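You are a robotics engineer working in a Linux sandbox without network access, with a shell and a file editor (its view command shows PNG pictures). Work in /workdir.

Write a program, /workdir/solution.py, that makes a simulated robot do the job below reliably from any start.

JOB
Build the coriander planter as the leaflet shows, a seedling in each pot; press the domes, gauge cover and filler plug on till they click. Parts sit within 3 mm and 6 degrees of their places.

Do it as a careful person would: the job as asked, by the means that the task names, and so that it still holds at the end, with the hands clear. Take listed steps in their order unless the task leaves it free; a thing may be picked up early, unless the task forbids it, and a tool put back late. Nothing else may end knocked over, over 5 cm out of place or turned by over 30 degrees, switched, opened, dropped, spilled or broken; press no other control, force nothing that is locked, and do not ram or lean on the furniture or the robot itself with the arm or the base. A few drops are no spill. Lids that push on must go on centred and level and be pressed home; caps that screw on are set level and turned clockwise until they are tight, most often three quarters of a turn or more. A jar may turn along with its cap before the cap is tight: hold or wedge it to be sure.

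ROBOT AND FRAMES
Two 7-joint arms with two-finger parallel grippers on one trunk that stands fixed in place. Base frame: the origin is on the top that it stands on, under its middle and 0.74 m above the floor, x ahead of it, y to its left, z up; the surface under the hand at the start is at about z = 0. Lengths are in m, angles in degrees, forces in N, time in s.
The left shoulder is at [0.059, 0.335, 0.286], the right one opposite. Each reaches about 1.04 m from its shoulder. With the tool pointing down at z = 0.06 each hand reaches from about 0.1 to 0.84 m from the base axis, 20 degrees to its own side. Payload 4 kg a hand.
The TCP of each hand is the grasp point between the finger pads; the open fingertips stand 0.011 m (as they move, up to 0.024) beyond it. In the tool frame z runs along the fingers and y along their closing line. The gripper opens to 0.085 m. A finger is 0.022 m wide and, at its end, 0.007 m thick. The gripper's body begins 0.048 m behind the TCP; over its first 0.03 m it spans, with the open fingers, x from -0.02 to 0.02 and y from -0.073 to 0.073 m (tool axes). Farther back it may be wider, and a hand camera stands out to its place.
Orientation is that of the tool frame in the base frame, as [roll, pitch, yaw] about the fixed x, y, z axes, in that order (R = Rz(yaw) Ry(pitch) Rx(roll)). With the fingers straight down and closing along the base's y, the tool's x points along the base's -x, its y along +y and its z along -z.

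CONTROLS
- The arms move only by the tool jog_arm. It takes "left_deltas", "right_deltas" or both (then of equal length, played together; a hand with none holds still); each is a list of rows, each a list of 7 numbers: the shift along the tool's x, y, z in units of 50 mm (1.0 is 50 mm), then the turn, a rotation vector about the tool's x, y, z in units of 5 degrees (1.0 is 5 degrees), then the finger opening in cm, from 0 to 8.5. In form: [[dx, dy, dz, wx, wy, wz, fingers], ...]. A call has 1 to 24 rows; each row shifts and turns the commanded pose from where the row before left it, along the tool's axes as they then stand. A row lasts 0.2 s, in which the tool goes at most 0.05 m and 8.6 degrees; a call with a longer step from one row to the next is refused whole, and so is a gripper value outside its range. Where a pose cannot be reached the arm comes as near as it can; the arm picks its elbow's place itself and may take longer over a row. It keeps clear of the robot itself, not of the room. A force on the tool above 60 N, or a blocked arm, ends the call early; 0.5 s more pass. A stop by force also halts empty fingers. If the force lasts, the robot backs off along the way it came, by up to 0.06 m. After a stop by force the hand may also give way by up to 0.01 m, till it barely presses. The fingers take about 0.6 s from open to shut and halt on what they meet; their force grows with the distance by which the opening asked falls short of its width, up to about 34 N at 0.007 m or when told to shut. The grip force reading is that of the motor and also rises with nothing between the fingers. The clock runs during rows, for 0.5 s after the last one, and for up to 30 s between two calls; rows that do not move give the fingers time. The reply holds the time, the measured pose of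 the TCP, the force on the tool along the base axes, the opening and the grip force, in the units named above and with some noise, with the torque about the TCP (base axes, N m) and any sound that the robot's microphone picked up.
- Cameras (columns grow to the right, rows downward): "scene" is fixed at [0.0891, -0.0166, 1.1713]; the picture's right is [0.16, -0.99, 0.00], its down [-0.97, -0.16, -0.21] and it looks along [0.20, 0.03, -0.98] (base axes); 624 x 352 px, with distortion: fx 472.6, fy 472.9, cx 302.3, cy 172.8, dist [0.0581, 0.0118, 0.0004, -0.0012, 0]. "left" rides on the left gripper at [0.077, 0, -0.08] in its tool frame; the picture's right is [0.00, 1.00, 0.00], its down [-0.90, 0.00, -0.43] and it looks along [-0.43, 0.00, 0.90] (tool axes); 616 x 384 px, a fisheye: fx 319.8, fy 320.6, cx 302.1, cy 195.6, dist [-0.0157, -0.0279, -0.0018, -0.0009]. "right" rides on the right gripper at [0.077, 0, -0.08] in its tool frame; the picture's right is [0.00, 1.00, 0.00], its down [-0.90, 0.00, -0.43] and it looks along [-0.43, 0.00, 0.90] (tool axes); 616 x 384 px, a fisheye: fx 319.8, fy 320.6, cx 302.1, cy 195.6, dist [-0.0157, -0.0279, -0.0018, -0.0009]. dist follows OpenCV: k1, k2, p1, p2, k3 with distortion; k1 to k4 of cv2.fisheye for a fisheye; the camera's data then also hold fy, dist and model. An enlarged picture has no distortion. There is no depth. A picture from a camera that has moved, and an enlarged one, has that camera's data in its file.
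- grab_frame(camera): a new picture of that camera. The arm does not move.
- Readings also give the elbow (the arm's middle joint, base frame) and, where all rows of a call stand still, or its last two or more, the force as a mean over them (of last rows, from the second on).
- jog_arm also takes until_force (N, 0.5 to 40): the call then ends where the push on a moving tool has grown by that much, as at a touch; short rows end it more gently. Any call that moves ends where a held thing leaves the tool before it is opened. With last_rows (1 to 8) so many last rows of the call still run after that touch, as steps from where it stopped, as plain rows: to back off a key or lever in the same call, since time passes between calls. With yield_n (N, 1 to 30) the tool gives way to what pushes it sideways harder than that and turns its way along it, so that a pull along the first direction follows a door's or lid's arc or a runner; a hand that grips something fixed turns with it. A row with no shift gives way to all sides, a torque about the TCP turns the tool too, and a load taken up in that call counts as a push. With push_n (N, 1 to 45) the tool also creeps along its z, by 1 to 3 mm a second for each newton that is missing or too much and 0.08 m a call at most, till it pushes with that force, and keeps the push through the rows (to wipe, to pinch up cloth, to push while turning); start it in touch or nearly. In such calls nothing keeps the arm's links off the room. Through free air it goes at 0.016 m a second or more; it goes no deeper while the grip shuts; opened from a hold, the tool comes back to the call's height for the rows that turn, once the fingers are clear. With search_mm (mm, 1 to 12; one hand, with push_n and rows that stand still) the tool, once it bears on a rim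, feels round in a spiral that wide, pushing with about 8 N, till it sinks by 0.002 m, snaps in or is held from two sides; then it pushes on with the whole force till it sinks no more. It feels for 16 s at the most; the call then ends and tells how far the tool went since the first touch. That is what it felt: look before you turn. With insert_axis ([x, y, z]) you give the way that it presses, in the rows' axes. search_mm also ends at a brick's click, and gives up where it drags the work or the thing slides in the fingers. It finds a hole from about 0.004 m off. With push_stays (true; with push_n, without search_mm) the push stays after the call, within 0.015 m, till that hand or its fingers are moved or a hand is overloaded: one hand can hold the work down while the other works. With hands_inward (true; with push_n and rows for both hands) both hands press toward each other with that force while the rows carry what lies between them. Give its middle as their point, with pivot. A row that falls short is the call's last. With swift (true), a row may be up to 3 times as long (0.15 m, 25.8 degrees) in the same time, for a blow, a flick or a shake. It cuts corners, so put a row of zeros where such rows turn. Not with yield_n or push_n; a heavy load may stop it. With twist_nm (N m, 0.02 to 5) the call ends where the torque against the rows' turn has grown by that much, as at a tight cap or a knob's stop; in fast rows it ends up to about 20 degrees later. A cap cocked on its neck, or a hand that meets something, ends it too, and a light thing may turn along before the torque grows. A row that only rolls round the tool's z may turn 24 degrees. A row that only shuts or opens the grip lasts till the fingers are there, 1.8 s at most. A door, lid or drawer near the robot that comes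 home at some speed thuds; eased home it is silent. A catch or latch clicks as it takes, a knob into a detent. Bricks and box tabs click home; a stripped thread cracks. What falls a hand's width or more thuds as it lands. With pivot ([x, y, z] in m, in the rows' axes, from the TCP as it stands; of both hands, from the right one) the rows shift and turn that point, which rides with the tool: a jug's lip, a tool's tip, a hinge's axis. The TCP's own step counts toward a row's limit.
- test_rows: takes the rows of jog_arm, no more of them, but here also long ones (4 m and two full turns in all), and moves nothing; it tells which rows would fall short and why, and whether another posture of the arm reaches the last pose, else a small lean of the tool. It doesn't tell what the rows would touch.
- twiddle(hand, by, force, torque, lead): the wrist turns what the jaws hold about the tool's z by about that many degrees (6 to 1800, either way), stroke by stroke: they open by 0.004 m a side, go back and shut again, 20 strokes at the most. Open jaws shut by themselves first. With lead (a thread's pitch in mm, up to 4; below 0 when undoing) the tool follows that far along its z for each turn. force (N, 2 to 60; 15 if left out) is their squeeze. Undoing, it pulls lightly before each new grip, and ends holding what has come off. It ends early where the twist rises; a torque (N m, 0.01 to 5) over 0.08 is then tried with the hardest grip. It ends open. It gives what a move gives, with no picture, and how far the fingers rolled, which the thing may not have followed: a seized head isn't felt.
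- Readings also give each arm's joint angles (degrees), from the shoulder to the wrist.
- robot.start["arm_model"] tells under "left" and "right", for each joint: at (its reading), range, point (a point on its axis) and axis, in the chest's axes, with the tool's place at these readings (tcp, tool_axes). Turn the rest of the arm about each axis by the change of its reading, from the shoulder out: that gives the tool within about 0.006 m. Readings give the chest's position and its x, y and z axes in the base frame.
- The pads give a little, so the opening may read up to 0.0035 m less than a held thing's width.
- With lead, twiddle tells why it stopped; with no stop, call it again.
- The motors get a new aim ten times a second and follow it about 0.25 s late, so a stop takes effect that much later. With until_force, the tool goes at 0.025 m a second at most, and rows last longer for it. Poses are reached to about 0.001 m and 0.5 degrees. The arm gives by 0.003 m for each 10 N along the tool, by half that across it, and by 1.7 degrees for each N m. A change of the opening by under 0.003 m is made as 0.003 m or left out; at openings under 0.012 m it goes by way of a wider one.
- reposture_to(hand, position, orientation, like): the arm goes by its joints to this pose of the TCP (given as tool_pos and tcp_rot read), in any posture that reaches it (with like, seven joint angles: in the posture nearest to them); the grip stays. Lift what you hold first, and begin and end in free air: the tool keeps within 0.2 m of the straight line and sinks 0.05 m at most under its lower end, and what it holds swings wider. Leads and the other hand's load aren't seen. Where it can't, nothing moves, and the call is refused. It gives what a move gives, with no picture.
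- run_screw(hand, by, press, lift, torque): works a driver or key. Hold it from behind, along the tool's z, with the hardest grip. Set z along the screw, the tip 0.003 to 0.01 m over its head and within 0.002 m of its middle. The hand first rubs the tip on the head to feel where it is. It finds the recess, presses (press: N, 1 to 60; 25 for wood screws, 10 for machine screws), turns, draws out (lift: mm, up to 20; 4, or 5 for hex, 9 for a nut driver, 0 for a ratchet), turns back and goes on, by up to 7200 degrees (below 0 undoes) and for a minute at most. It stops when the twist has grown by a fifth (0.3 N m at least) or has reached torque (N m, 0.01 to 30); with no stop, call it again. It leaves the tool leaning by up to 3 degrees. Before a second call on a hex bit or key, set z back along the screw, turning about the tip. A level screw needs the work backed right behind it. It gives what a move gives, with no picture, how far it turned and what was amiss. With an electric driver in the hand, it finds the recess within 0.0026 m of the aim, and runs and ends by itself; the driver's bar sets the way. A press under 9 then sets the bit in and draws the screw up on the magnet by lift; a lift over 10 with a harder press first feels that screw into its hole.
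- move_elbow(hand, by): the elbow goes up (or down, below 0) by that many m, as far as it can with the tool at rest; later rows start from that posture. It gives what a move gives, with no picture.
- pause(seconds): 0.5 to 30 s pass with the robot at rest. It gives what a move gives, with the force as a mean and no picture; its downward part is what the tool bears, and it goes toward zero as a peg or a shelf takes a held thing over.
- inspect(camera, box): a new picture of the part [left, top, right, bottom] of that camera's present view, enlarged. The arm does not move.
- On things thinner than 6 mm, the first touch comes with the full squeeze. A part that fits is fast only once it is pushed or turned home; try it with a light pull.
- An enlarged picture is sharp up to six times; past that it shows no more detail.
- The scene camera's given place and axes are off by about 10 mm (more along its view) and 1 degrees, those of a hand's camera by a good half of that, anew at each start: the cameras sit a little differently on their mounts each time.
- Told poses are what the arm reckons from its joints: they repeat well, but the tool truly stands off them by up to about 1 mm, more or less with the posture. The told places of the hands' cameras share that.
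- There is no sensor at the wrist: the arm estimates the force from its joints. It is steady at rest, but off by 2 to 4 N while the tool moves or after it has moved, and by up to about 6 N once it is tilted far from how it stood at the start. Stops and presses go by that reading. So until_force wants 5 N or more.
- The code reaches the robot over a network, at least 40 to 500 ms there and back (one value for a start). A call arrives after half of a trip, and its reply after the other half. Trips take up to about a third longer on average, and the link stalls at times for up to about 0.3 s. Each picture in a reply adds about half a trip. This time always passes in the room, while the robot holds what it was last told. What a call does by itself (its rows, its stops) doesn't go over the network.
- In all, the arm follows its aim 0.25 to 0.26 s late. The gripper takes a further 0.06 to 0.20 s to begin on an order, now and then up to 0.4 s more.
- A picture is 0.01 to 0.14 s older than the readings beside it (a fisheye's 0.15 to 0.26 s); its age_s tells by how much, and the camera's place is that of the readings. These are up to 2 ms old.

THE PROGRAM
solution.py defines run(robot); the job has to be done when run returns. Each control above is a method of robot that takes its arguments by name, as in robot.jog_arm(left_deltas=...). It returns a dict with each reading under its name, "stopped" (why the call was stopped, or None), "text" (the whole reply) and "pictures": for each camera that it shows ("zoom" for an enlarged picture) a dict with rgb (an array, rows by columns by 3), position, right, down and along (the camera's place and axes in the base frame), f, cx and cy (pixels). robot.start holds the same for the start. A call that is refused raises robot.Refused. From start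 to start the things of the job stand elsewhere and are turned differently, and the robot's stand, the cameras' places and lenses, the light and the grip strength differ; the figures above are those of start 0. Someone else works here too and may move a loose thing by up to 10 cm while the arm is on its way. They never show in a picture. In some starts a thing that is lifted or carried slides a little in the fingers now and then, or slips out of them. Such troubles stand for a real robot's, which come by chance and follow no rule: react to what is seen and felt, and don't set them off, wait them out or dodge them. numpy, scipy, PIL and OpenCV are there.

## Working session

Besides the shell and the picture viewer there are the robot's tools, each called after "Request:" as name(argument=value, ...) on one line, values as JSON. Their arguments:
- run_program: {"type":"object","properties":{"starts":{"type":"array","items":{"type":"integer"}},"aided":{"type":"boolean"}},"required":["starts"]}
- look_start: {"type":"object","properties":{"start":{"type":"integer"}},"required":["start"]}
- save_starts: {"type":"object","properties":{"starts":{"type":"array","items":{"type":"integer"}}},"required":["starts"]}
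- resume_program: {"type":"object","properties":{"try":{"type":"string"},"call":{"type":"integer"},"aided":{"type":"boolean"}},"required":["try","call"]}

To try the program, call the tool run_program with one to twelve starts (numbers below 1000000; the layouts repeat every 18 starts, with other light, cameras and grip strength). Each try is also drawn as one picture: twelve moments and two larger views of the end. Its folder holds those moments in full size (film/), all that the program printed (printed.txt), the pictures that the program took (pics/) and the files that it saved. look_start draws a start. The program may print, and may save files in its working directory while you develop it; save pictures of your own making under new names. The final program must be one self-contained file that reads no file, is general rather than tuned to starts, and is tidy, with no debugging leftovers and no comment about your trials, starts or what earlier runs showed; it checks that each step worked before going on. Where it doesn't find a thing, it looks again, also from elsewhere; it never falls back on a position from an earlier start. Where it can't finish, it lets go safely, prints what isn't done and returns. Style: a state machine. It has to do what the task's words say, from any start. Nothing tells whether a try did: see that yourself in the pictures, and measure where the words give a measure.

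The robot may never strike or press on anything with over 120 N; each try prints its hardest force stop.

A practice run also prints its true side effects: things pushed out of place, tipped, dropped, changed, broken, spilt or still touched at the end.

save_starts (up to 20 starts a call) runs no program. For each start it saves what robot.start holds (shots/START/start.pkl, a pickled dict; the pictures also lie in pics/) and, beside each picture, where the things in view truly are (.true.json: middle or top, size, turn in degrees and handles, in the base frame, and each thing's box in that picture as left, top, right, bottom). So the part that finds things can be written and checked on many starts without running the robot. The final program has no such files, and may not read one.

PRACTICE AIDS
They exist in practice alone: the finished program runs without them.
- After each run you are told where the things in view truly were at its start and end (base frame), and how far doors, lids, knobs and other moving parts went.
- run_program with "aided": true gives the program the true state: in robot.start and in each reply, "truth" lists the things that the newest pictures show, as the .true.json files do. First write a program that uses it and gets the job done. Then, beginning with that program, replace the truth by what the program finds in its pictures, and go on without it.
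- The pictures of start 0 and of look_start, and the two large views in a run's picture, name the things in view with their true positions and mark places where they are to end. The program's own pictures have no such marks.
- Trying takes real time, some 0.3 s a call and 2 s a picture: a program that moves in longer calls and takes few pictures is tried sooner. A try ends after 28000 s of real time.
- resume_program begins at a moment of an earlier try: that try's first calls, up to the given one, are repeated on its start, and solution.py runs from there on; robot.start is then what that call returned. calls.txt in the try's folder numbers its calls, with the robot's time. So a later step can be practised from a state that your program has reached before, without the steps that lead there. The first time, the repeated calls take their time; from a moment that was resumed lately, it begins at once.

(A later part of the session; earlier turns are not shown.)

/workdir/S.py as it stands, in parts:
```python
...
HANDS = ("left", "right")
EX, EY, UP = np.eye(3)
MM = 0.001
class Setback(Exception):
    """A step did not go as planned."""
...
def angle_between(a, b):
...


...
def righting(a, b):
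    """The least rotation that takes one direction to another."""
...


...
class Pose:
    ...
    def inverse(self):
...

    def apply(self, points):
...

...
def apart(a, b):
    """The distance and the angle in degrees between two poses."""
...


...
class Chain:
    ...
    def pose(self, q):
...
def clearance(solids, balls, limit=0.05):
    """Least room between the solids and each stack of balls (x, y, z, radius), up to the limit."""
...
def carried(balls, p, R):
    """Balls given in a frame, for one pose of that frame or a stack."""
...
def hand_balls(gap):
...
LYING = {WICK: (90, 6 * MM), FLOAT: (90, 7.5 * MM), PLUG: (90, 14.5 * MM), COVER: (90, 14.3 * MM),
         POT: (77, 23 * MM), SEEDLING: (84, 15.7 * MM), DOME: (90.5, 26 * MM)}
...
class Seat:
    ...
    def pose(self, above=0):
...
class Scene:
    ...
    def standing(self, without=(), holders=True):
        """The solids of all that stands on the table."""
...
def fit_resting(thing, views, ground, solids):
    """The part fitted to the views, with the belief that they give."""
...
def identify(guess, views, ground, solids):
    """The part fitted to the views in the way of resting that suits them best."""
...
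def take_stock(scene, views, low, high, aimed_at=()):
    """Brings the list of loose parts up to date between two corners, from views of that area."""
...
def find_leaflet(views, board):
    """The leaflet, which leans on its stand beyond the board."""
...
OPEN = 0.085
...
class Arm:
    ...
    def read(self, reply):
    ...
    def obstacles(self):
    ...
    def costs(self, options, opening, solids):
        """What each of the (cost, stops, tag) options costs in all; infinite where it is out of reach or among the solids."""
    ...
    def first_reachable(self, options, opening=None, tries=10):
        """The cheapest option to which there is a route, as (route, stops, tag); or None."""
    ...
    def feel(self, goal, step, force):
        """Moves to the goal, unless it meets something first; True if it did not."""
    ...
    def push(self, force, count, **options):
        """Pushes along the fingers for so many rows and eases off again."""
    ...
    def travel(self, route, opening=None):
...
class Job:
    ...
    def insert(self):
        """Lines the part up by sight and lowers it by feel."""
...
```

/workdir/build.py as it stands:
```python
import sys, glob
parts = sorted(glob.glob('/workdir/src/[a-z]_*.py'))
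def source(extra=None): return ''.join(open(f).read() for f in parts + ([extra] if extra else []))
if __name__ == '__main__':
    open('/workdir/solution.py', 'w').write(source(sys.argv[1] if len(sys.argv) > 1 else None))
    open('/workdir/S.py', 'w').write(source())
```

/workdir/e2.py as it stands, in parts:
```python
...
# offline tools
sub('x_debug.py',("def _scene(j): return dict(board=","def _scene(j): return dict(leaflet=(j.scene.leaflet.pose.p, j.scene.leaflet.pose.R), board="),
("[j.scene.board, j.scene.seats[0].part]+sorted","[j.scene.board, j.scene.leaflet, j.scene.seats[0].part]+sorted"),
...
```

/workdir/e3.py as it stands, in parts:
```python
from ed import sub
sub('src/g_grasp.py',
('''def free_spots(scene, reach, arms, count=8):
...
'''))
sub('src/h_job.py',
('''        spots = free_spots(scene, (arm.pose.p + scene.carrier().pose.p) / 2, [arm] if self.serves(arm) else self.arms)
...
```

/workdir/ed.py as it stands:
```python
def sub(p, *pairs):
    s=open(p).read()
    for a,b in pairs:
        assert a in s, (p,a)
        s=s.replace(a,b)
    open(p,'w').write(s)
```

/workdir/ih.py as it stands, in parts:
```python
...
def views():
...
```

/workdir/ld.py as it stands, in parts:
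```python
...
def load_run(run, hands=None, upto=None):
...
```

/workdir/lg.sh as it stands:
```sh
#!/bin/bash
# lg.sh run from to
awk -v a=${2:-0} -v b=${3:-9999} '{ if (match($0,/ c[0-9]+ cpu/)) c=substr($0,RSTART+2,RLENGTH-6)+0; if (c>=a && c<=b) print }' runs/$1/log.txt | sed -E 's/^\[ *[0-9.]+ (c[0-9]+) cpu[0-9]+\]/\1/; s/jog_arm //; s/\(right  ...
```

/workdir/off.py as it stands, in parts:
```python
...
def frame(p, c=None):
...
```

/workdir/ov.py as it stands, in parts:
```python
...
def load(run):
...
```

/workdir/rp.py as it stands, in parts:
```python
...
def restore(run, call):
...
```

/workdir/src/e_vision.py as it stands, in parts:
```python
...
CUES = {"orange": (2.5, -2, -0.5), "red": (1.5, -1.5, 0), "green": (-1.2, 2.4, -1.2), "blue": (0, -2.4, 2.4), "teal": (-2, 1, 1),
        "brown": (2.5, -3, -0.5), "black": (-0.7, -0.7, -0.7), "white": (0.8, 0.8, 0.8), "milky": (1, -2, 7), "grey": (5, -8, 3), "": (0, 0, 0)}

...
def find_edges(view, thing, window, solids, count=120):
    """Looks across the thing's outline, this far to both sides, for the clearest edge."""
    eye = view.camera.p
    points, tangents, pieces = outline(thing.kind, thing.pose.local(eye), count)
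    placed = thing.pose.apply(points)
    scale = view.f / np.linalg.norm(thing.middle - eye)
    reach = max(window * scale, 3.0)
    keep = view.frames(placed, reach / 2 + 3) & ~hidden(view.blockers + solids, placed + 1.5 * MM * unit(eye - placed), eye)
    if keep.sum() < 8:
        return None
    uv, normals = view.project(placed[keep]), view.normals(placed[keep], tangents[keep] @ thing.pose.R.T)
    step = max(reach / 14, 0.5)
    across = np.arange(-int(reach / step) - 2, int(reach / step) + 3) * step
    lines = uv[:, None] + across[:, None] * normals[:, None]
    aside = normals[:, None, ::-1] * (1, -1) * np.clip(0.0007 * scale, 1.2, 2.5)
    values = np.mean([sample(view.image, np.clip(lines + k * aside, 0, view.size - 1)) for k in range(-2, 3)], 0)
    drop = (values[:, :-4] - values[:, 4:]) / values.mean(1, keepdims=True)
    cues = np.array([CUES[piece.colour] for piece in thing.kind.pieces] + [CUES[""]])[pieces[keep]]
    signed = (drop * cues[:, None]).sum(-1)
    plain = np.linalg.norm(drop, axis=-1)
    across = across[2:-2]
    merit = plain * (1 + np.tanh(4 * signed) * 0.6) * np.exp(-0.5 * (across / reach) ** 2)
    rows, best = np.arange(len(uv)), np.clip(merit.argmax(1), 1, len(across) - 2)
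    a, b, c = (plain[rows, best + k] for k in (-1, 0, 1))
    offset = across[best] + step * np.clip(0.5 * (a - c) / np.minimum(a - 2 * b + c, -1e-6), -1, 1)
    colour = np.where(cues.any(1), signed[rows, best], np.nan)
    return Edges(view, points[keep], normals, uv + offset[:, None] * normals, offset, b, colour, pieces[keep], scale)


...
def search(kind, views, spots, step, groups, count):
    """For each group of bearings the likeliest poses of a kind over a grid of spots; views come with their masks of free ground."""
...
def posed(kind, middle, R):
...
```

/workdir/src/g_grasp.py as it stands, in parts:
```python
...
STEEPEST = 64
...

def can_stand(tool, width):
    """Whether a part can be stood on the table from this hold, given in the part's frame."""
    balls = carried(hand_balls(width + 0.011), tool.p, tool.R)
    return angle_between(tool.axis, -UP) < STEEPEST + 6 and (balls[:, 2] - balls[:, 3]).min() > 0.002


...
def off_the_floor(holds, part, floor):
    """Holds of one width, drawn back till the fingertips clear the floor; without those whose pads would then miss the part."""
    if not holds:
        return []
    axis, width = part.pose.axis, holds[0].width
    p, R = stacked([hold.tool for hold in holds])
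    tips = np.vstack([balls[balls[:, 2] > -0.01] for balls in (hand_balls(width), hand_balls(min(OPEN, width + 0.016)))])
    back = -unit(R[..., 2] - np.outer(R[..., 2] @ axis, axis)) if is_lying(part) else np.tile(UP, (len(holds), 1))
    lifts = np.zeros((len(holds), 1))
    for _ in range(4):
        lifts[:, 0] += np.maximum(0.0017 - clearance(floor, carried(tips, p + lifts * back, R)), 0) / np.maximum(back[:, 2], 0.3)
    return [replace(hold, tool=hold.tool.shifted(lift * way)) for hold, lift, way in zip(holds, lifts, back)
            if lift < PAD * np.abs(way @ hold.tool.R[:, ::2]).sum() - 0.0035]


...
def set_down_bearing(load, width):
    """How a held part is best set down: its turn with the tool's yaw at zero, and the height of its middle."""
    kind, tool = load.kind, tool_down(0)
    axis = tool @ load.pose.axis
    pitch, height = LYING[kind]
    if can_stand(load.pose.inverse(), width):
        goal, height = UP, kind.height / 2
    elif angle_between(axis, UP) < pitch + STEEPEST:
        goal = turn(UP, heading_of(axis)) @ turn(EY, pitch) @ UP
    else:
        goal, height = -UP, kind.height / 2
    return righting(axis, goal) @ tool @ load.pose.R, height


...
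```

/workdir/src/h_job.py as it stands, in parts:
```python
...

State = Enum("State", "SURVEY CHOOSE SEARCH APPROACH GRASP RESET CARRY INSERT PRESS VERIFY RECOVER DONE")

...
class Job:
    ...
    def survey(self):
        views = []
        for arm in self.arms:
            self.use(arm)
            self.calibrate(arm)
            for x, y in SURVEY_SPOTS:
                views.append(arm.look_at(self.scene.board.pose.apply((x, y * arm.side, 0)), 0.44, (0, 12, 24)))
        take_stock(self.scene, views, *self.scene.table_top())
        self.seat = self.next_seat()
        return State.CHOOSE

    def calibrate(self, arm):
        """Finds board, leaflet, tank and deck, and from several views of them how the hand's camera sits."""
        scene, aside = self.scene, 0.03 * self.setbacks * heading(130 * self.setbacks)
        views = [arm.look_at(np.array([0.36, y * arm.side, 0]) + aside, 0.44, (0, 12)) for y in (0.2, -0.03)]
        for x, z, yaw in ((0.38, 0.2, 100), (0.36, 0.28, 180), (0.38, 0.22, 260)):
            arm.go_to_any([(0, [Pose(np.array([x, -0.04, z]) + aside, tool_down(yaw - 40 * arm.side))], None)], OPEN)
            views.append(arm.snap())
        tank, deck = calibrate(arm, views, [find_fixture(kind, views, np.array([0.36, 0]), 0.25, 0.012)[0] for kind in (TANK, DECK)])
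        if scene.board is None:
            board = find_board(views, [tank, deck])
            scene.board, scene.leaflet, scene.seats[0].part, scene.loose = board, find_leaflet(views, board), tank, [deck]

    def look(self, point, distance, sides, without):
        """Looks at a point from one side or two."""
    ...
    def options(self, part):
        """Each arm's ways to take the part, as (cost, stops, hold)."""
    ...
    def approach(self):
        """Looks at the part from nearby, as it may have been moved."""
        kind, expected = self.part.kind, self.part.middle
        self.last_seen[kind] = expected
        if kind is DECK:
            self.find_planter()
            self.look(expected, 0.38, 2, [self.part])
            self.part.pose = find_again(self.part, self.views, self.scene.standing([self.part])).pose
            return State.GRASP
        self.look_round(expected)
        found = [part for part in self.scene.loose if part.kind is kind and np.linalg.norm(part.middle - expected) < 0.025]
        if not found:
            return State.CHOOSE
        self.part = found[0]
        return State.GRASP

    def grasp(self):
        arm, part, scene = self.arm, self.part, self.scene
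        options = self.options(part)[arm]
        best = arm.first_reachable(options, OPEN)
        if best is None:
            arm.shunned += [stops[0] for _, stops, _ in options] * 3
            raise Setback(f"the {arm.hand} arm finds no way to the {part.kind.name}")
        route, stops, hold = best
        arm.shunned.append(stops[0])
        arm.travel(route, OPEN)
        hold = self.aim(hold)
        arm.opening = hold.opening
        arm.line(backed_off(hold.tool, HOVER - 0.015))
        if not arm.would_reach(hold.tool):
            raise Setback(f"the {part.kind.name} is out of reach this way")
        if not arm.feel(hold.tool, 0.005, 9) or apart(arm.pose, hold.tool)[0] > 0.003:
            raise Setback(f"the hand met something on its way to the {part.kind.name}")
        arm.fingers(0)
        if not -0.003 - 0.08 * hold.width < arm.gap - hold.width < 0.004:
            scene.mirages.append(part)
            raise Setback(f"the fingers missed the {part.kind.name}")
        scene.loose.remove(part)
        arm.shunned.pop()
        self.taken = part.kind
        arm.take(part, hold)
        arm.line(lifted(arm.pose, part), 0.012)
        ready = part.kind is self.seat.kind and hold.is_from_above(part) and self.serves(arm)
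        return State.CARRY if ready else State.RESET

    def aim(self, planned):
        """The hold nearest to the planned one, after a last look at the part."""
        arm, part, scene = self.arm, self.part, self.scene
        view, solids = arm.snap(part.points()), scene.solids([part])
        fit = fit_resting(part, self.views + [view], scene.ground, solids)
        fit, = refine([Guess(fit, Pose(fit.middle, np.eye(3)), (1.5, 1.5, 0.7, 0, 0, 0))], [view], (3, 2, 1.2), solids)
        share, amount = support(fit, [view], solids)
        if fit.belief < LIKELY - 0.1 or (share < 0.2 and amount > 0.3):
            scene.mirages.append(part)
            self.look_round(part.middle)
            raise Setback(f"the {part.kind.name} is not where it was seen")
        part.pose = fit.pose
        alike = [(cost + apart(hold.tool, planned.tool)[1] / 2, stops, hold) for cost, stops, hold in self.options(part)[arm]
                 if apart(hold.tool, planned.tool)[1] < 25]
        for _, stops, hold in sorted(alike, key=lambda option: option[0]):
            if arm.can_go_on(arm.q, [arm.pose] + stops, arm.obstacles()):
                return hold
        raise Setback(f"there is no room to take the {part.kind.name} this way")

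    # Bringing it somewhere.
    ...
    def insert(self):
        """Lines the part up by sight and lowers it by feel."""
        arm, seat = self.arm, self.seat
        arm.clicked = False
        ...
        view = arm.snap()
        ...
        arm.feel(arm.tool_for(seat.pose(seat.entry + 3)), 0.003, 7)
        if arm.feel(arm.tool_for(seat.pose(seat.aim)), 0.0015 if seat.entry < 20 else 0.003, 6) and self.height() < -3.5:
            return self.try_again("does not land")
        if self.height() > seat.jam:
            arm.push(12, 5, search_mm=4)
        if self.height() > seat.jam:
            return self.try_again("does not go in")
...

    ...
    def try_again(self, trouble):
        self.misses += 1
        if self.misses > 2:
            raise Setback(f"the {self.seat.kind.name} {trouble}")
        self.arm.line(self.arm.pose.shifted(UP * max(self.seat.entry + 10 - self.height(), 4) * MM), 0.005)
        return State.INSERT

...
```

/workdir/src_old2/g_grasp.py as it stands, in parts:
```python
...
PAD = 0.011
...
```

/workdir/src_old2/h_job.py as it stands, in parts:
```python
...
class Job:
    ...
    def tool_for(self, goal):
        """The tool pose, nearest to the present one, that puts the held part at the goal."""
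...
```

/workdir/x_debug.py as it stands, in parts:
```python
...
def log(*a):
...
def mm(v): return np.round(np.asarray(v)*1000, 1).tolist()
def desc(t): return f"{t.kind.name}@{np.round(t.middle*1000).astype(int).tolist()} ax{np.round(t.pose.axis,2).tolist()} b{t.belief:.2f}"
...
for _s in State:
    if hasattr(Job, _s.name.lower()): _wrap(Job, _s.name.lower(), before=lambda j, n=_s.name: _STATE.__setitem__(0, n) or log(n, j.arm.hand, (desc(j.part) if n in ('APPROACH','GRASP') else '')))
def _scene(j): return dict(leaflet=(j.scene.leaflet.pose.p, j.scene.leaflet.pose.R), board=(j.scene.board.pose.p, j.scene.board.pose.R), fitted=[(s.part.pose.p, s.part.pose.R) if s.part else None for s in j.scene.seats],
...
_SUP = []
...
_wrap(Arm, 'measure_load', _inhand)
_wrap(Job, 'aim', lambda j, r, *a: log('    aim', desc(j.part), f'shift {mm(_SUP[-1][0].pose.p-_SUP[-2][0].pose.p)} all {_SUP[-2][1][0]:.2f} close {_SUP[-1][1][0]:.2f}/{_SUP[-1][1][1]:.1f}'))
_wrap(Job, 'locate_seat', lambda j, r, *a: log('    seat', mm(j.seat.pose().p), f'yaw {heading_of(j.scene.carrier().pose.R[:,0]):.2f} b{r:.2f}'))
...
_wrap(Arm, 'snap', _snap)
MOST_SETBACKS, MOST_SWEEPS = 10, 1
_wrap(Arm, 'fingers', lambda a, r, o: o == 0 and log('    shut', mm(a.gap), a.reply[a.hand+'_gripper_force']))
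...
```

```bash
cd /workdir && grep -h SETBACK runs/021_start{56,62,68,69,71}/log.txt | cut -c1-150; sed -n 1,26p runs/021_start62/log.txt | grep -E 'dome|plug'; W=170 ./lg.sh 021_start62 218 280 | head -70
```

```text
[ 476.6 c216 cpu104] SETBACK grasp the right hand lost its part
[ 913.7 c442 cpu177] SETBACK reset the left arm finds no clear way
[1447.1 c679 cpu232] SETBACK grasp the right hand lost its part
[ 309.5 c142 cpu86] SETBACK reset the spot for the wick is not free
[ 503.0 c247 cpu109] SETBACK grasp the fingers missed the filler plug
[1589.1 c793 cpu242] SETBACK insert the dome does not go in
[ 245.9 c106 cpu69] SETBACK grasp the left arm finds no way to the wick
[ 286.9 c119 cpu78] SETBACK grasp the left arm finds no way to the wick
[ 340.5 c143 cpu87] SETBACK choose no wick can be taken
[ 366.2 c154 cpu92] SETBACK grasp the left arm finds no way to the wick
[ 384.5 c162 cpu96] SETBACK grasp there is no room to take the dome this way
[ 963.4 c442 cpu169] SETBACK grasp the fingers missed the pot
[ 988.9 c458 cpu177] SETBACK grasp the pot is not where it was seen
[1115.5 c515 cpu206] SETBACK grasp the pot is not where it was seen
[ 428.4 c211 cpu99] SETBACK reset the right hand lost its part
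[ 196.7 c86 cpu66] SETBACK grasp the right arm finds no way to the wick
[ 232.2 c99 cpu73] SETBACK grasp there is no room to take the wick this way
[ 248.3 c107 cpu79] SETBACK grasp the right arm finds no way to the wick
[ 401.2 c174 cpu103] SETBACK grasp the left arm finds no way to the wick
[ 448.4 c190 cpu109] SETBACK grasp there is no room to take the wick this way
[ 457.0 c196 cpu115] SETBACK grasp the right arm finds no way to the wick
[ 480.4 c205 cpu121] SETBACK grasp the left arm finds no way to the wick
[ 752.8 c346 cpu161] SETBACK grasp there is no room to take the gauge cover this way
  dome@[216, -319, 36] ax[0.39, 0.92, 0.01] b0.91
  dome@[342, -374, 37] ax[1.0, 0.06, -0.0] b0.85
  dome@[519, -629, 27] ax[-0.98, -0.22, -0.03] b0.82
  dome@[278, -482, 37] ax[-0.62, -0.79, -0.02] b0.81
  filler plug@[396, -470, 24] ax[0.0, -0.0, -1.0] b0.58
c218 {} [264.4, -221.2, 194.3] F [0.4, 0.3, -2.6] gap 0.0256 
c218 VERIFY right 
c219 check float [-0.2, 0.1, -0.4] tilt 0.5 b0.53/0.3 ok
c219 CHOOSE right 
c219 APPROACH right filler plug@[398, -470, 24] ax[0.0, 0.0, 1.0] b0.61
c223 GRASP right filler plug@[395, -471, 24] ax[-0.0, 0.0, 1.0] b0.70
c225 aim filler plug@[396, -470, 24] ax[0.0, 0.0, 1.0] b0.70 shift [0.1, -0.1, -0.1] all 0.67 close 0.63/0.7
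c228 {'until_force': 9} [392.7, -472.4, 42.3] F [0.8, -0.5, 0.0] gap 0.0451 
c229 shut 28.8 29.0
c230 held filler plug@[396, -470, 24] ax[0.0, 0.0, 1.0] b0.70 gap 28.8 w 29.4 open 45.4 cost 4.0 tilt 20 slant 20 foot [-6.8, 0.0, 31.6] ax [ 0.342 -0. -0.94 ]
c230 RESET right 
c232 in hand foot [-8.3, 1.0, 31.4] ax [ 0.35 -0.002 -0.937] b0.80 
c233 {'until_force': 7} [389.7, -262.1, 52.4] F [0.7, 0.5, -0.3] gap 0.0288 
c234 {'until_force': 5} [389.6, -261.8, 42.3] F [0.4, -0.2, 1.0] gap 0.0288 stopped in row 13 : touch
c234 let go [389.9, -258.3, 10.0] rel seat [36.4, 172.7, -66.2] 
c236 CHOOSE right 
c237 elbow off [-15.9, -18.9, 5.3] room 248.3 [-108.8, -10.8, -69.4, 53.9, -32.3, 72.2, 107.3]
c237 APPROACH left filler plug@[390, -258, 24] ax[-0.0, 0.0, 1.0] b1.00
c241 GRASP left filler plug@[388, -258, 24] ax[-0.0, 0.0, 1.0] b0.88
c243 aim filler plug@[388, -257, 24] ax[0.0, 0.0, 1.0] b0.88 shift [-0.4, 0.2, -0.1] all 0.88 close 0.86/0.7
c246 {'until_force': 9} [387.7, -257.6, 48.7] F [-0.5, 0.0, 0.0] gap 0.0451 
c247 shut 0.0 23.9
c247 SETBACK grasp the fingers missed the filler plug
c247 RECOVER left 
c249 CHOOSE left 
c249 APPROACH left filler plug@[388, -257, 24] ax[0.0, 0.0, 1.0] b0.88
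c253 CHOOSE left 
c254 APPROACH right filler plug@[411, -302, 24] ax[0.0, 0.0, 1.0] b0.89
c258 GRASP right filler plug@[413, -303, 24] ax[0.0, 0.0, 1.0] b0.83
c260 aim filler plug@[413, -303, 24] ax[0.0, -0.0, 1.0] b0.83 shift [0.4, -0.3, -0.2] all 0.82 close 0.87/0.7
c263 {'until_force': 9} [412.7, -304.1, 47.5] F [-0.1, 0.0, -0.3] gap 0.0451 
c264 shut 28.8 28.5
c265 held filler plug@[413, -303, 24] ax[0.0, -0.0, 1.0] b0.83 gap 28.8 w 29.4 open 45.4 cost 0.0 tilt 0 slant 0 foot [0.0, 0.0, 35.8] ax [-0. 0. -1.]
c265 RESET right 
c267 in hand foot [0.5, 1.6, 36.4] ax [-0.018 -0.005 -1. ] b0.87 
c268 {'until_force': 7} [388.8, -199.2, 57.3] F [0.7, 0.2, -0.1] gap 0.0288 
c269 {'until_force': 5} [389.3, -198.0, 47.9] F [1.4, 0.0, 1.3] gap 0.0288 stopped in row 11 : touch
c269 let go [390.6, -197.8, 11.5] rel seat [-24.1, 173.2, -64.8] 
c271 CHOOSE right 
c272 APPROACH left filler plug@[390, -198, 24] ax[0.0, -0.0, 1.0] b1.00
c276 GRASP left filler plug@[389, -197, 24] ax[-0.0, -0.0, 1.0] b0.81
c278 aim filler plug@[389, -197, 24] ax[-0.0, -0.0, 1.0] b0.81 shift [0.2, 0.2, 0.0] all 0.85 close 0.91/0.7
```

```bash
cd /workdir && W=190 ./lg.sh 021_start62 120 165 | head -50; echo; W=190 ./lg.sh 021_start56 425 460 | head -40
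```

```text
c120 check wick [-0.4, -0.6, -0.8] tilt 0.6 b0.71/0.8 ok
c120 CHOOSE right 
c121 APPROACH left wick@[154, -325, 30] ax[-0.0, 0.0, 1.0] b0.74
c123 elbow off [21.4, 5.2, 0.8] room 300.0 [79.2, 24.7, 3.6, 108.5, -34.3, 12.7, 21.1]
c126 GRASP left wick@[153, -325, 30] ax[-0.0, 0.0, 1.0] b0.77
c128 aim wick@[154, -325, 30] ax[0.0, 0.0, 1.0] b0.77 shift [-0.1, -0.2, -0.1] all 0.72 close 0.93/1.2
c131 {'until_force': 9} [154.9, -321.8, 48.3] F [-0.3, -0.7, 0.0] gap 0.0176 
c132 shut 12.0 29.1
c133 held wick@[154, -325, 30] ax[0.0, 0.0, 1.0] b0.77 gap 12.0 w 12.0 open 18.0 cost 5.7 tilt 20 slant 20 foot [8.2, 0.0, 36.1] ax [-0.342 0. -0.94 ]
c133 RESET left 
c135 in hand foot [7.4, 0.3, 35.9] ax [-0.337 0. -0.941] b0.93 
c136 {'until_force': 7} [332.1, -293.4, 71.4] F [0.8, 0.0, 1.7] gap 0.012 stopped in row 9 : touch
c137 {'until_force': 5} [331.2, -293.4, 70.5] F [1.1, 0.8, 2.9] gap 0.012 stopped in row 7 : touch
c142 SETBACK reset the spot for the wick is not free
c142 RECOVER left 
c143 RESET left 
c145 in hand foot [7.0, 0.8, 35.9] ax [-0.333 -0. -0.943] b0.93 
c146 {'until_force': 7} [512.6, 296.8, 43.8] F [-1.8, 0.7, -0.6] gap 0.012 
c147 {'until_force': 5} [513.6, 297.5, 35.9] F [-0.3, 0.7, 1.5] gap 0.012 stopped in row 11 : touch
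c147 let go [510.1, 301.5, -0.3] rel seat [-459.8, 266.9, -18.4] 
c149 CHOOSE left 
c149 APPROACH left wick@[510, 302, 18] ax[-0.0, 0.0, 1.0] b1.00
c153 GRASP left wick@[511, 301, 18] ax[-0.0, -0.0, 1.0] b0.96
c155 aim wick@[512, 300, 18] ax[-0.0, -0.0, 1.0] b0.96 shift [0.0, -0.0, -0.1] all 0.92 close 0.91/1.2
c158 {'until_force': 9} [511.1, 299.6, 44.9] F [-0.3, 0.8, -0.1] gap 0.028 
c159 shut 12.0 28.8
c160 held wick@[512, 300, 18] ax[-0.0, -0.0, 1.0] b0.96 gap 12.0 w 12.0 open 28.0 cost 0.0 tilt 0 slant 0 foot [-0.0, 0.0, 45.5] ax [-0. 0. -1.]
c160 CARRY left 
c162 seat [238.9, -157.2, 18.2] yaw -89.86 b0.71
c163 in hand foot [-0.8, 0.7, 45.3] ax [ 0.007 -0.004 -1. ] b0.77 79 48 22 27 25
c164 {'until_force': 8} [240.7, -157.7, 86.8] F [0.0, -0.8, 0.7] gap 0.012 
c164 INSERT left 
c165 seat [238.6, -156.8, 18.3] yaw -89.87 b0.83
c165 in hand foot [-1.0, 1.0, 45.6] ax [ 0.019 -0.005 -1. ] b0.80 22 27 25 18 25

c425 {'until_force': 7} [241.2, -41.3, 154.9] F [0.0, 0.4, 1.0] gap 0.0432 
c426 {'until_force': 6} [241.3, -40.6, 114.4] F [-0.1, -0.1, 1.6] gap 0.0432 stopped in row 15 : touch
c426 let go [241.0, -41.1, 49.3] rel seat [-0.5, -0.2, -0.8] 
c427 {} [241.5, -40.7, 114.4] F [0.2, -0.3, 0.8] gap 0.056 
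c428 {} [240.7, -41.6, 184.9] F [-0.3, -0.4, -0.1] gap 0.056 
c428 VERIFY left 
c429 check pot [-0.7, 0.3, -0.0] tilt 0.6 b0.79/0.8 ok
c429 CHOOSE left 
c429 APPROACH left pot@[81, 231, 22] ax[-0.96, -0.16, 0.22] b0.82
c433 GRASP left pot@[81, 231, 23] ax[-0.96, -0.15, 0.23] b0.88
c435 reposture_to {'hand': 'left'} [21.6, 194.2, 249.6] F [0.0, 0.3, 1.0] gap 0.0848 
c437 aim pot@[80, 231, 23] ax[-0.96, -0.15, 0.23] b0.88 shift [-0.1, -0.2, 0.3] all 0.82 close 0.71/0.9
c440 {'until_force': 9} [65.4, 220.1, 39.2] F [0.1, 1.5, 0.7] gap 0.066 
c441 shut 51.5 39.2
c442 held pot@[80, 231, 23] ax[-0.96, -0.15, 0.23] b0.88 gap 51.5 w 56.0 open 66.0 cost 6.2 tilt 48 slant 35 foot [14.2, 0.0, 44.9] ax [-0.574 -0. -0.819]
c442 RESET left 
c442 SETBACK reset the left arm finds no clear way
c442 RECOVER left 
c443 RESET left 
c445 in hand foot [15.7, -0.2, 45.9] ax [-0.574 0.005 -0.819] b0.82 
c446 {'until_force': 7} [391.9, 168.8, 67.5] F [1.4, -0.4, 0.2] gap 0.0515 
c447 {'until_force': 5} [391.9, 169.0, 58.2] F [0.9, -0.2, 1.6] gap 0.0515 stopped in row 12 : touch
c447 let go [389.5, 155.8, 11.6] rel seat [-263.3, 148.6, -38.4] 
c449 CHOOSE left 
c449 APPROACH left pot@[390, 155, 37] ax[-0.0, -0.0, 1.0] b1.00
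c453 GRASP left pot@[390, 155, 37] ax[-0.0, 0.0, 1.0] b0.93
c455 aim pot@[389, 155, 37] ax[-0.0, 0.0, 1.0] b0.93 shift [-0.2, 0.1, 0.0] all 0.85 close 0.75/0.8
c458 {'until_force': 9} [389.3, 155.3, 74.9] F [0.1, -1.2, 0.7] gap 0.0633 
c459 shut 43.5 40.4
c460 held pot@[389, 155, 37] ax[-0.0, 0.0, 1.0] b0.93 gap 43.2 w 46.7 open 62.7 cost 0.0 tilt 0 slant 0 foot [0.0, 0.0, 62.9] ax [ 0. 0. -1.]
c460 CARRY left 
```

```bash
cd /workdir && export OMP_NUM_THREADS=1 && python3 - <<'E'
from ed import sub
sub('src/e_vision.py',('"milky": (1, -2, 7)','"milky": (4, -8, 10)'))
sub('src/h_job.py',
('APPROACH GRASP RESET','APPROACH REACH GRASP RESET'),
('''            self.calibrate(arm)
            for x''','''            views += self.calibrate(arm)
            for x'''),
('''        """Finds board, leaflet, tank and deck, and from several views of them how the hand's camera sits."""''',
'''        """Finds board, leaflet, tank and deck, and from several views of them how the hand's camera sits; returns the views."""'''),
('''find_leaflet(views, board), tank, [deck]
''','''find_leaflet(views, board), tank, [deck]
        return views
'''),
('''        self.last_seen[kind] = expected
''','''        self.last_seen[kind], self.misses = expected, 0
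'''),
('''self.scene.standing([self.part])).pose
            return State.GRASP''','''self.scene.standing([self.part])).pose
            return State.REACH'''),
('''        self.part = found[0]
        return State.GRASP

    def grasp(self):
        arm, part, scene = self.arm, self.part, self.scene
        options''','''        self.part = found[0]
        return State.REACH

    def reach(self):
        """Brings the open hand over the part."""
        arm, part = self.arm, self.part
        options'''),
('''        route, stops, hold = best
        arm.shunned.append(stops[0])
        arm.travel(route, OPEN)
        hold = self.aim(hold)
''','''        route, stops, arm.hold = best
        arm.shunned.append(stops[0])
        arm.travel(route, OPEN)
        return State.GRASP

    def grasp(self):
        arm, part, scene = self.arm, self.part, self.scene
        hold = self.aim(arm.hold)
        if hold is None:
            self.count_miss(f"there is no room to take the {part.kind.name}")
            return State.REACH
'''),
('''< arm.gap - hold.width < 0.004:''','''< arm.gap - hold.width < 0.0022:'''),
('''        """The hold nearest to the planned one, after a last look at the part."""''','''        """The hold nearest to the planned one after a last look at the part; None if the part calls for another."""'''),
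('''        fit = fit_resting(part, self.views + [view], scene.ground, solids)
''','''        self.views.append(view)
        fit = identify(part, self.views, scene.ground, solids)
'''),
('''        part.pose = fit.pose
        alike''','''        turned, part.pose = angle_between(fit.pose.axis, part.pose.axis) > 30, fit.pose
        alike'''),
('''                 if apart(hold.tool, planned.tool)[1] < 25]''','''                 if apart(hold.tool, planned.tool)[1] < 25 and not turned]'''),
('''        raise Setback(f"there is no room to take the {part.kind.name} this way")
''','''        return None

    def count_miss(self, trouble):
        self.misses += 1
        if self.misses > 2:
            raise Setback(trouble)
'''),
('''        self.misses += 1
        if self.misses > 2:
            raise Setback(f"the {self.seat.kind.name} {trouble}")
''','''        self.count_miss(f"the {self.seat.kind.name} {trouble}")
'''),
('''        if arm.feel(arm.tool_for(seat.pose(seat.aim)), 0.0015 if seat.entry < 20 else 0.003, 6) and self.height() < -3.5:
            return self.try_again("does not land")
        if self.height() > seat.jam:
            arm.push(12, 5, search_mm=4)
''','''        untouched = arm.feel(arm.tool_for(seat.pose(seat.aim)), 0.0015 if seat.entry < 20 else 0.003, 6)
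        if self.height() > seat.jam:
            arm.push(12, 5, search_mm=4)
        if self.height() < (-3.5 if untouched else -7):
            return self.try_again("does not land")
'''))
sub('src/g_grasp.py',
('''    pitch, height = LYING[kind]
    if can_stand(load.pose.inverse(), width):
        goal, height = UP, kind.height / 2
    elif angle_between(axis, UP) < pitch + STEEPEST:''','''    slant, (pitch, height) = angle_between(axis, UP), LYING[kind]
    if can_stand(load.pose.inverse(), width) or slant < pitch - STEEPEST:
        goal, height = UP, kind.height / 2
    elif slant < pitch + STEEPEST:'''),
('''    return righting(axis, goal) @ tool @ load.pose.R, height
''','''    R = righting(axis, goal) @ tool @ load.pose.R
    return R, height + max(0.0, MM - air_under_hand(posed(kind, height * UP, R).pose @ load.pose.inverse(), width))
'''),
('''def can_stand(tool, width):
    """Whether a part can be stood on the table from this hold, given in the part's frame."""
    balls = carried(hand_balls(width + 0.011), tool.p, tool.R)
    return angle_between(tool.axis, -UP) < STEEPEST + 6 and (balls[:, 2] - balls[:, 3]).min() > 0.002
''','''def air_under_hand(tool, width):
    """The height of the hand's lowest point as it lets go of a part of that width."""
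    balls = carried(np.vstack([hand_balls(width), hand_balls(width + 0.011)]), tool.p, tool.R)
    return (balls[:, 2] - balls[:, 3]).min()


def can_stand(tool, width):
    """Whether a part can be stood on the table from this hold, given in the part's frame."""
    return angle_between(tool.axis, -UP) < STEEPEST + 6 and air_under_hand(tool, width) > 0.001
'''))
sub('x_debug.py',("if n in ('APPROACH','GRASP')","if n in ('APPROACH','REACH')"),
("log('    aim', desc(j.part), f'shift {mm(_SUP[-1][0].pose.p-_SUP[-2][0].pose.p)} all {_SUP[-2][1][0]:.2f} close {_SUP[-1][1][0]:.2f}/{_SUP[-1][1][1]:.1f}')","log('    aim', desc(j.part), f'all {_SUP[-1][0].belief:.2f} close {_SUP[-1][1][0]:.2f}/{_SUP[-1][1][1]:.1f}', '' if r else 'REPLAN')"))
E
python3 build.py x_debug.py
cat > t50.py <<'E'
"""why is there no way"""
from rp import *
import sys,time,re
for run in sys.argv[1:]:
    L=open(f'runs/{run}/log.txt').read().split('\n')
    for i,l in enumerate(L):
        if 'finds no way to' in l:
            g=[x for x in L[:i] if 'GRASP' in x][-1]; c=int(re.search(r' c(\d+) ',g).group(1)); P=np.array(eval(re.search(r'@(\[.*?\])',g).group(1)))*MM
            j,robot,m=restore(run,c); part=min(j.scene.loose,key=lambda t:np.linalg.norm(t.middle-P)); out=f'{run} c{c} {j.arm.hand} {part.kind.name} {P}'
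            for arm in j.arms:
                opts=j.options(part)[arm]; costs=arm.costs(opts,OPEN,arm.obstacles()) if opts else np.array([]); out+=f' | {arm.hand} n{np.isfinite(costs).sum()}/{len(opts)}'
                if arm is j.arm:
                  for tries in (10,60):
                    t=time.time(); b=arm.first_reachable(opts,OPEN,tries); out+=f' {tries}:{b and round(b[2].cost,1)} {time.time()-t:.0f}s'
            print(out,flush=True)
E
timeout 500 python3 t50.py 021_start68 021_start71 021_start59
```

```text
021_start68 c106 left wick [ 0.157 -0.164  0.004] | left n12/12 10:8.0 0s 60:8.0 0s | right n0/12
021_start68 c119 left wick [ 0.157 -0.164  0.005] | left n5/5 10:8.0 0s 60:8.0 0s | right n0/5
021_start68 c154 left wick [ 0.157 -0.165  0.005] | left n4/4 10:8.0 0s 60:8.0 0s | right n0/4
021_start71 c86 right wick [ 0.174 -0.311  0.018] | left n0/40 | right n21/40 10:4.9 1s 60:4.9 1s
021_start71 c107 right wick [ 0.33  -0.437  0.004] | left n0/6 | right n4/6 10:8.0 0s 60:8.0 0s
021_start71 c174 left wick [ 0.174 -0.31   0.018] | left n2/8 10:5.5 0s 60:5.5 0s | right n3/8
021_start71 c196 right wick [ 0.174 -0.31   0.018] | left n0/7 | right n2/7 10:5.4 0s 60:5.4 1s
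021_start71 c205 left wick [ 0.174 -0.31   0.018] | left n2/8 10:5.5 0s 60:5.5 0s | right n0/8
021_start59 c123 left wick [ 0.173 -0.044  0.004] | left n32/32 10:4.4 0s 60:4.4 0s | right n0/32
021_start59 c142 right wick [ 0.173 -0.044  0.005] | left n0/31 | right n29/31 10:4.3 0s 60:4.3 0s
021_start59 c182 right wick [ 0.569 -0.395  0.005] | left n6/24 | right n20/24 10:4.2 0s 60:4.2 0s
```

```bash
cd /workdir && export OMP_NUM_THREADS=1 && cat > t50.py <<'E'
"""why is there no way"""
from rp import *
from ld import load_run
from sv import desc
import sys,time,re
for run in sys.argv[1:]:
    L=open(f'runs/{run}/log.txt').read().split('\n')
    _,arms,views=load_run(run,upto=90)
    for i,l in enumerate(L):
        if 'finds no way to' in l:
            g=[x for x in L[:i] if 'GRASP' in x or 'REACH' in x][-1]; c=int(re.search(r' c(\d+) ',g).group(1)); P=np.array(eval(re.search(r'@(\[.*?\])',g).group(1)))*MM
            j,robot,m=restore(run,c); 
            for h in HANDS: arms[h].correction=m['scene']['cor'][h]
            V=[v for v in views if v.meta['call']<=c][-2:]
            part=min(j.scene.loose,key=lambda t:np.linalg.norm(t.middle-P))
            take_stock(j.scene,V,P[:2]-.14,P[:2]+.14,[part])
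            part=min(j.scene.loose,key=lambda t:np.linalg.norm(t.middle-P)); out=f'{run} c{c} was {g.split("]",1)[1]} now {desc(part)}'
            for arm in j.arms:
                opts=j.options(part)[arm]; costs=arm.costs(opts,OPEN,arm.obstacles()) if opts else np.array([]); out+=f' | {arm.hand} n{np.isfinite(costs).sum()}/{len(opts)}'
                if arm is j.arm:
                  for tries in (10,60):
                    t=time.time(); b=arm.first_reachable(opts,OPEN,tries); out+=f' {tries}:{b and round(b[2].cost,1)} {time.time()-t:.0f}s'
            print(out,flush=True)
E
timeout 500 python3 t50.py 021_start68 021_start71 021_start59
```

```text
021_start68 c106 was  GRASP left wick@[157, -164, 4] ax[1.0, -0.08, -0.0] b0.94 now wick@[157, -164, 4] ax[1.0, -0.08, -0.0] b0.94 | left n0/0 10:None 0s 60:None 0s | right n0/0
021_start68 c119 was  GRASP left wick@[157, -164, 5] ax[1.0, -0.08, 0.03] b0.94 now wick@[157, -164, 5] ax[1.0, -0.08, 0.03] b0.94 | left n0/0 10:None 0s 60:None 0s | right n0/0
021_start68 c154 was  GRASP left wick@[157, -165, 5] ax[1.0, -0.08, 0.03] b0.94 now wick@[157, -165, 5] ax[1.0, -0.08, 0.03] b0.94 | left n0/0 10:None 0s 60:None 0s | right n0/0
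021_start71 c86 was  GRASP right wick@[174, -311, 18] ax[-0.0, -0.0, 1.0] b0.89 now wick@[174, -311, 18] ax[-0.0, -0.0, 1.0] b0.90 | left n0/5 | right n0/5 10:None 0s 60:None 0s
021_start71 c107 was  GRASP right wick@[330, -437, 4] ax[-0.15, 0.99, 0.04] b0.87 now wick@[330, -437, 4] ax[-0.15, 0.99, 0.04] b0.87 | left n0/0 | right n0/0 10:None 0s 60:None 0s
021_start71 c174 was  GRASP left wick@[174, -310, 18] ax[0.0, -0.0, 1.0] b0.89 now wick@[174, -310, 18] ax[0.0, -0.0, 1.0] b0.89 | left n0/7 10:None 0s 60:None 0s | right n2/7
021_start71 c196 was  GRASP right wick@[174, -310, 18] ax[0.0, 0.0, 1.0] b0.96 now wick@[174, -310, 18] ax[0.0, 0.0, 1.0] b0.96 | left n0/8 | right n2/8 10:None 2s 60:None 2s
021_start71 c205 was  GRASP left wick@[174, -310, 18] ax[0.0, 0.0, 1.0] b0.91 now wick@[174, -310, 18] ax[0.0, 0.0, 1.0] b0.91 | left n0/6 10:None 0s 60:None 0s | right n0/6
021_start59 c123 was  GRASP left wick@[173, -44, 4] ax[1.0, 0.0, 0.0] b0.90 now wick@[173, -44, 4] ax[1.0, 0.0, -0.01] b0.90 | left n0/0 10:None 0s 60:None 0s | right n0/0
021_start59 c142 was  GRASP right wick@[173, -44, 5] ax[1.0, -0.01, 0.03] b0.79 now wick@[173, -44, 5] ax[1.0, -0.01, 0.01] b0.79 | left n0/0 | right n0/0 10:None 0s 60:None 0s
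021_start59 c182 was  GRASP right wick@[569, -395, 5] ax[-0.17, 0.99, 0.0] b0.82 now wick@[569, -395, 5] ax[-0.17, 0.99, 0.0] b0.82 | left n0/0 | right n0/0 10:None 0s 60:None 0s
```

```bash
cd /workdir && export OMP_NUM_THREADS=1 && python3 - <<'E'
from ed import sub
sub('src/g_grasp.py',
('''    lifts = np.zeros((len(holds), 1))
''','''    lifts, sunk = np.zeros((len(holds), 1)), max(0, -clearance(floor, np.insert(part.pose.apply(part.kind.skin), 3, 0, 1)))
'''),
('if lift < PAD * np.abs(way @ hold.tool.R[:, ::2]).sum() - 0.0035]','if lift - sunk < PAD * np.abs(way @ hold.tool.R[:, ::2]).sum() - 0.0033]'))
E
python3 build.py x_debug.py; timeout 500 python3 t50.py 021_start68 021_start71 021_start59 | sed 's/was.*now//'; W=150 ./lg.sh 021_start71 38 260 | grep -E "APPROACH|SETBACK|held|let go"; sed -n 1,22p runs/021_start71/log.txt
```

```text
021_start68 c106  wick@[157, -164, 4] ax[1.0, -0.08, -0.0] b0.94 | left n12/12 10:9.1 0s 60:9.1 0s | right n0/12
021_start68 c119  wick@[157, -164, 5] ax[1.0, -0.08, 0.03] b0.94 | left n12/12 10:9.0 0s 60:9.0 0s | right n0/12
021_start68 c154  wick@[157, -165, 5] ax[1.0, -0.08, 0.03] b0.94 | left n12/12 10:8.0 0s 60:8.0 0s | right n0/12
021_start71 c86  wick@[174, -311, 18] ax[-0.0, -0.0, 1.0] b0.90 | left n0/5 | right n0/5 10:None 0s 60:None 0s
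021_start71 c107  wick@[330, -437, 4] ax[-0.15, 0.99, 0.04] b0.87 | left n0/6 | right n4/6 10:8.0 0s 60:8.0 0s
021_start71 c174  wick@[174, -310, 18] ax[0.0, -0.0, 1.0] b0.89 | left n0/7 10:None 0s 60:None 0s | right n2/7
021_start71 c196  wick@[174, -310, 18] ax[0.0, 0.0, 1.0] b0.96 | left n0/8 | right n2/8 10:None 2s 60:None 2s
021_start71 c205  wick@[174, -310, 18] ax[0.0, 0.0, 1.0] b0.91 | left n0/6 10:None 0s 60:None 0s | right n0/6
021_start59 c123  wick@[173, -44, 4] ax[1.0, 0.0, -0.01] b0.90 | left n4/4 10:8.0 0s 60:8.0 0s | right n0/4
021_start59 c142  wick@[173, -44, 5] ax[1.0, -0.01, 0.01] b0.79 | left n0/1 | right n1/1 10:10.0 0s 60:10.0 0s
021_start59 c182  wick@[569, -395, 5] ax[-0.17, 0.99, 0.0] b0.82 | left n6/24 | right n20/24 10:4.2 0s 60:4.2 0s
c38 APPROACH right wick@[503, -300, 30] ax[-0.0, 0.0, 1.0] b0.90
c49 held wick@[504, -300, 29] ax[-0.0, 0.0, 1.0] b0.83 gap 12.0 w 12.0 open 28.0 cost 0.3 tilt 0 slant 0 foot [0.0, -0.0, 45.5] ax [-0. -0. -1.]
c56 let go [289.4, 141.7, 16.6] rel seat [0.3, -0.6, -1.4] 
c59 APPROACH right wick@[492, -396, 30] ax[-0.0, 0.0, 1.0] b0.93
c70 held wick@[493, -397, 30] ax[0.0, 0.0, 1.0] b0.88 gap 12.0 w 12.0 open 28.0 cost 0.0 tilt 0 slant 0 foot [0.0, -0.0, 45.5] ax [-0. -0. -1.]
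c77 let go [289.2, 75.6, 16.1] rel seat [0.3, -1.0, -1.9] 
c80 APPROACH right wick@[173, -311, 18] ax[0.0, 0.0, 1.0] b0.89
c86 SETBACK grasp the right arm finds no way to the wick
c92 APPROACH left wick@[332, -439, 6] ax[-0.26, 0.96, 0.11] b0.53
c99 SETBACK grasp there is no room to take the wick this way
c103 APPROACH right wick@[331, -437, 6] ax[-0.15, 0.99, -0.05] b0.77
c107 SETBACK grasp the right arm finds no way to the wick
c109 APPROACH right float@[268, -369, 67] ax[-0.0, 0.0, 1.0] b0.77
c120 held float@[269, -370, 67] ax[0.0, 0.0, 1.0] b0.70 gap 14.9 w 15.0 open 31.0 cost 4.0 tilt 20 slant 20 foot [29.1, 0.0, 93.3] ax [-0.342 0. -0.94
c124 let go [429.9, -434.2, -1.2] rel seat [444.2, 138.9, -19.4] 
c126 APPROACH right wick@[331, -436, 8] ax[-0.15, 0.99, 0.04] b0.78
c139 held wick@[331, -437, 6] ax[-0.15, 0.99, -0.01] b0.78 gap 11.5 w 12.0 open 28.0 cost 4.1 tilt 46 slant 45 foot [8.9, 0.0, 38.5] ax [-0.707 0. -0.
c146 let go [590.9, -473.8, -0.9] rel seat [484.1, 299.8, -19.1] 
c148 APPROACH right wick@[590, -474, 18] ax[-0.0, 0.0, 1.0] b1.00
c159 held wick@[591, -474, 17] ax[0.0, -0.0, 1.0] b0.95 gap 12.0 w 12.0 open 28.0 cost 0.0 tilt 0 slant 0 foot [-0.0, -0.0, 45.5] ax [ 0. 0. -1.]
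c166 let go [290.2, 9.3, 17.2] rel seat [0.2, -0.6, -0.9] 
c170 APPROACH left wick@[174, -311, 18] ax[0.0, -0.0, 1.0] b0.93
c174 SETBACK grasp the left arm finds no way to the wick
c177 APPROACH right wick@[174, -310, 18] ax[0.0, -0.0, 1.0] b0.89
c190 SETBACK grasp there is no room to take the wick this way
c192 APPROACH right wick@[173, -310, 18] ax[-0.0, 0.0, 1.0] b0.89
c196 SETBACK grasp the right arm finds no way to the wick
c201 APPROACH left wick@[174, -310, 18] ax[0.0, 0.0, 1.0] b0.96
c205 SETBACK grasp the left arm finds no way to the wick
c208 APPROACH right dome@[188, -252, 40] ax[0.83, -0.55, 0.11] b0.82
c219 held dome@[187, -252, 38] ax[0.84, -0.55, -0.0] b0.47 gap 49.9 w 53.0 open 69.0 cost 4.8 tilt 47 slant 45 foot [33.9, -0.0, 43.5] ax [-0.707 0. -
c228 let go [329.3, -454.2, -0.7] rel seat [397.8, 37.7, -18.9] 
c230 APPROACH right wick@[174, -311, 18] ax[-0.0, 0.0, 1.0] b0.77
c242 held wick@[174, -310, 17] ax[0.0, 0.0, 1.0] b0.96 gap 12.0 w 12.0 open 22.0 cost 5.1 tilt 35 slant 35 foot [17.0, -0.0, 37.7] ax [-0.574 -0. -0.8
c246 let go [150.3, -54.1, -0.9] rel seat [-2.7, -140.5, -19.0] 
c248 APPROACH right wick@[150, -54, 18] ax[-0.0, -0.0, 1.0] b1.00
c259 held wick@[150, -54, 17] ax[-0.0, -0.0, 1.0] b0.95 gap 12.0 w 12.0 open 28.0 cost 0.0 tilt 0 slant 0 foot [-0.0, 0.0, 45.5] ax [-0. 0. -1.]
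[   0.0 c0 cpu0] SURVEY left 
[  47.4 c21 cpu12]     elbow off [-51.4, 83.3, -36.4] room 244.1 [-60.3, -26.6, -81.7, 103.0, -2.3, 72.5, -72.0]
[  73.4 c38 cpu43] board@[360, 14, 6] ax[0.0, -0.0, 1.0] b0.00
  leaflet@[556, 12, 130] ax[-0.0, 0.0, 1.0] b0.00
  tank@[290, 15, 45] ax[0.0, 0.0, 1.0] b0.71
  deck@[455, 16, 28] ax[-0.0, -0.0, 1.0] b0.92
  dome@[124, -415, 28] ax[-0.06, 1.0, -0.04] b0.95
  dome@[483, -235, 49] ax[0.0, -0.0, 1.0] b0.89
  dome@[369, -241, 38] ax[-0.48, 0.88, -0.02] b0.83
  filler plug@[392, -332, 24] ax[-0.0, 0.0, 1.0] b0.79
  float@[269, -369, 67] ax[-0.0, 0.0, 1.0] b0.79
  gauge cover@[227, -340, 28] ax[-0.99, -0.12, 0.02] b0.74
  pot@[373, 294, 37] ax[-0.0, -0.0, 1.0] b0.88
  pot@[263, 253, 37] ax[-0.0, -0.0, 1.0] b0.86
  pot@[498, 480, 22] ax[-0.09, 0.97, 0.23] b0.85
  pot@[496, 235, 37] ax[0.0, 0.0, 1.0] b0.81
  seedling@[171, 247, 28] ax[0.0, 0.0, 1.0] b0.89
  seedling@[415, 485, 14] ax[0.01, 1.0, 0.1] b0.85
  seedling@[226, 374, 40] ax[0.0, -0.0, 1.0] b0.82
  seedling@[317, 433, 40] ax[-0.0, 0.0, 1.0] b0.81
  wick@[492, -397, 30] ax[0.0, 0.0, 1.0] b0.94
  wick@[503, -300, 30] ax[-0.0, 0.0, 1.0] b0.90
```

```bash
cd /workdir && export OMP_NUM_THREADS=1 && sed -i 's/^MOST_SETBACKS, MOST_SWEEPS = 10, 1/MOST_SETBACKS, MOST_SWEEPS = 20, 2/' x_debug.py && python3 build.py x_debug.py && cat plan_test.py | head -60; python3 -m pyflakes S.py 2>/dev/null | head
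```

```text
"""Planning-only test: kinematic robot, perfect vision, scene from a pickle."""
import sys, time, pickle, glob, numpy as np, S, fake
from S import *
KINDS={k.name:k for k in list(LYING)+[DECK]}
def leaflet(d): return Thing(LEAFLET,Pose(*d['leaflet']) if 'leaflet' in d else Pose(*d['board'])@Pose(np.array([0.195,0.005,0]),np.eye(3)))
class FV:
    def __init__(s,arm): s.blockers=[]; s.camera=arm.camera()
    def frames(s,*a): return True
def loose(j,d):
    L=[Thing(KINDS[n],Pose(p,R),0.9) for n,p,R,b in d['loose']]
    return [t for t in L if t.kind in (WICK,DECK) or not overlap(t,[bounds(j.scene.seats[0].part)]+j.scene.leaflet.solids())]
def test(layout, verbose=False):
    f=f'scenes/{layout}.pkl' if layout.isdigit() else sorted(glob.glob(f'runs/{layout}/scene*.pkl'))[0]
    d=pickle.load(open(f,'rb')); robot=fake.Fake(int(layout) if layout.isdigit() else pickle.load(open(f'runs/{layout}/start.pkl','rb'))); j=Job(robot); log=[]
    S.take_stock=lambda *a:None; Arm.snap=lambda a,*x:FV(a)
    S.fit_resting=lambda t,*a:Thing(t.kind,t.pose,0.9); S.find_again=lambda t,*a:t; S.calibrate=lambda a,v,f:f
    S.refine=lambda gs,*a,**k:[replace(g.thing) for g in gs]; S.support=lambda *a:(0.9,1)
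    fixt={BOARD:Thing(BOARD,Pose(*d['board'])),TANK:Thing(TANK,Pose(*d['fitted'][0])),DECK:[Thing(DECK,Pose(p,R)) for n,p,R,b in d['loose'] if n=='deck'][0]}
    S.find_fixture=lambda kind,*a: fixt[kind]; S.find_board=lambda *a: fixt[BOARD]; S.find_leaflet=lambda *a: leaflet(d)
    survey=j.survey
    def sv():
        r=survey(); j.scene.loose=loose(j,d); return r
    j.survey=sv
    jog=robot.jog_arm
    def jog2(**kw):
        r=jog(**kw)
        for a in j.arms:
            if robot.gap[a.hand]<0.009:
                P=a.chain.pose(robot.q[a.hand]); w=a.hold.width if a.load else min(holds(j.part,j.scene.floor()),key=lambda h:apart(h.tool,P)[0]*500+apart(h.tool,P)[1]).width
                r[a.hand+'_finger_gap']=w
        r['heard']='click'
        if kw.get('until_force')==6 and j.seat.aim<0 and j.arm.load:
            a=j.arm; P=a.tool_for(j.seat.pose()); robot.q[a.hand]=a.chain.settle(robot.q[a.hand],P.p,P.R)[0]; g=r[a.hand+'_finger_gap']; r=robot.reply(); r[a.hand+'_finger_gap']=g; r['stopped']='touch'
        return r
    robot.jog_arm=jog2
    rep=robot.reposture_to
    def rep2(**kw):
        r=rep(**kw)
        for a in j.arms:
            if a.load: r[a.hand+'_finger_gap']=a.hold.width
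        return r
    robot.reposture_to=rep2
    g=j.grasp
    def g2():
        r=g()
        if j.arm.load: log.append(f"{j.part.kind.name[:2]}{j.arm.hand[0].upper()}{'' if r is State.CARRY else '~'}{j.arm.hold.cost:.1f}")
        return r
    j.grasp=g2
    def search():
        print('  missing', j.seat.kind.name); j.seat.part=Thing(j.seat.kind,j.seat.pose()); return State.CHOOSE
    j.search=search
    S.MOST_SETBACKS=8
    t=time.time(); j.run()
    print(f'layout {layout}: robot {robot.t:.0f}s calls {robot.n} rep {robot.nrep} cpu {time.time()-t:.0f}s setbacks {j.setbacks} |',' '.join(log), flush=True)
    return j
if __name__=='__main__':
    for l in sys.argv[1:]: test(l)
```

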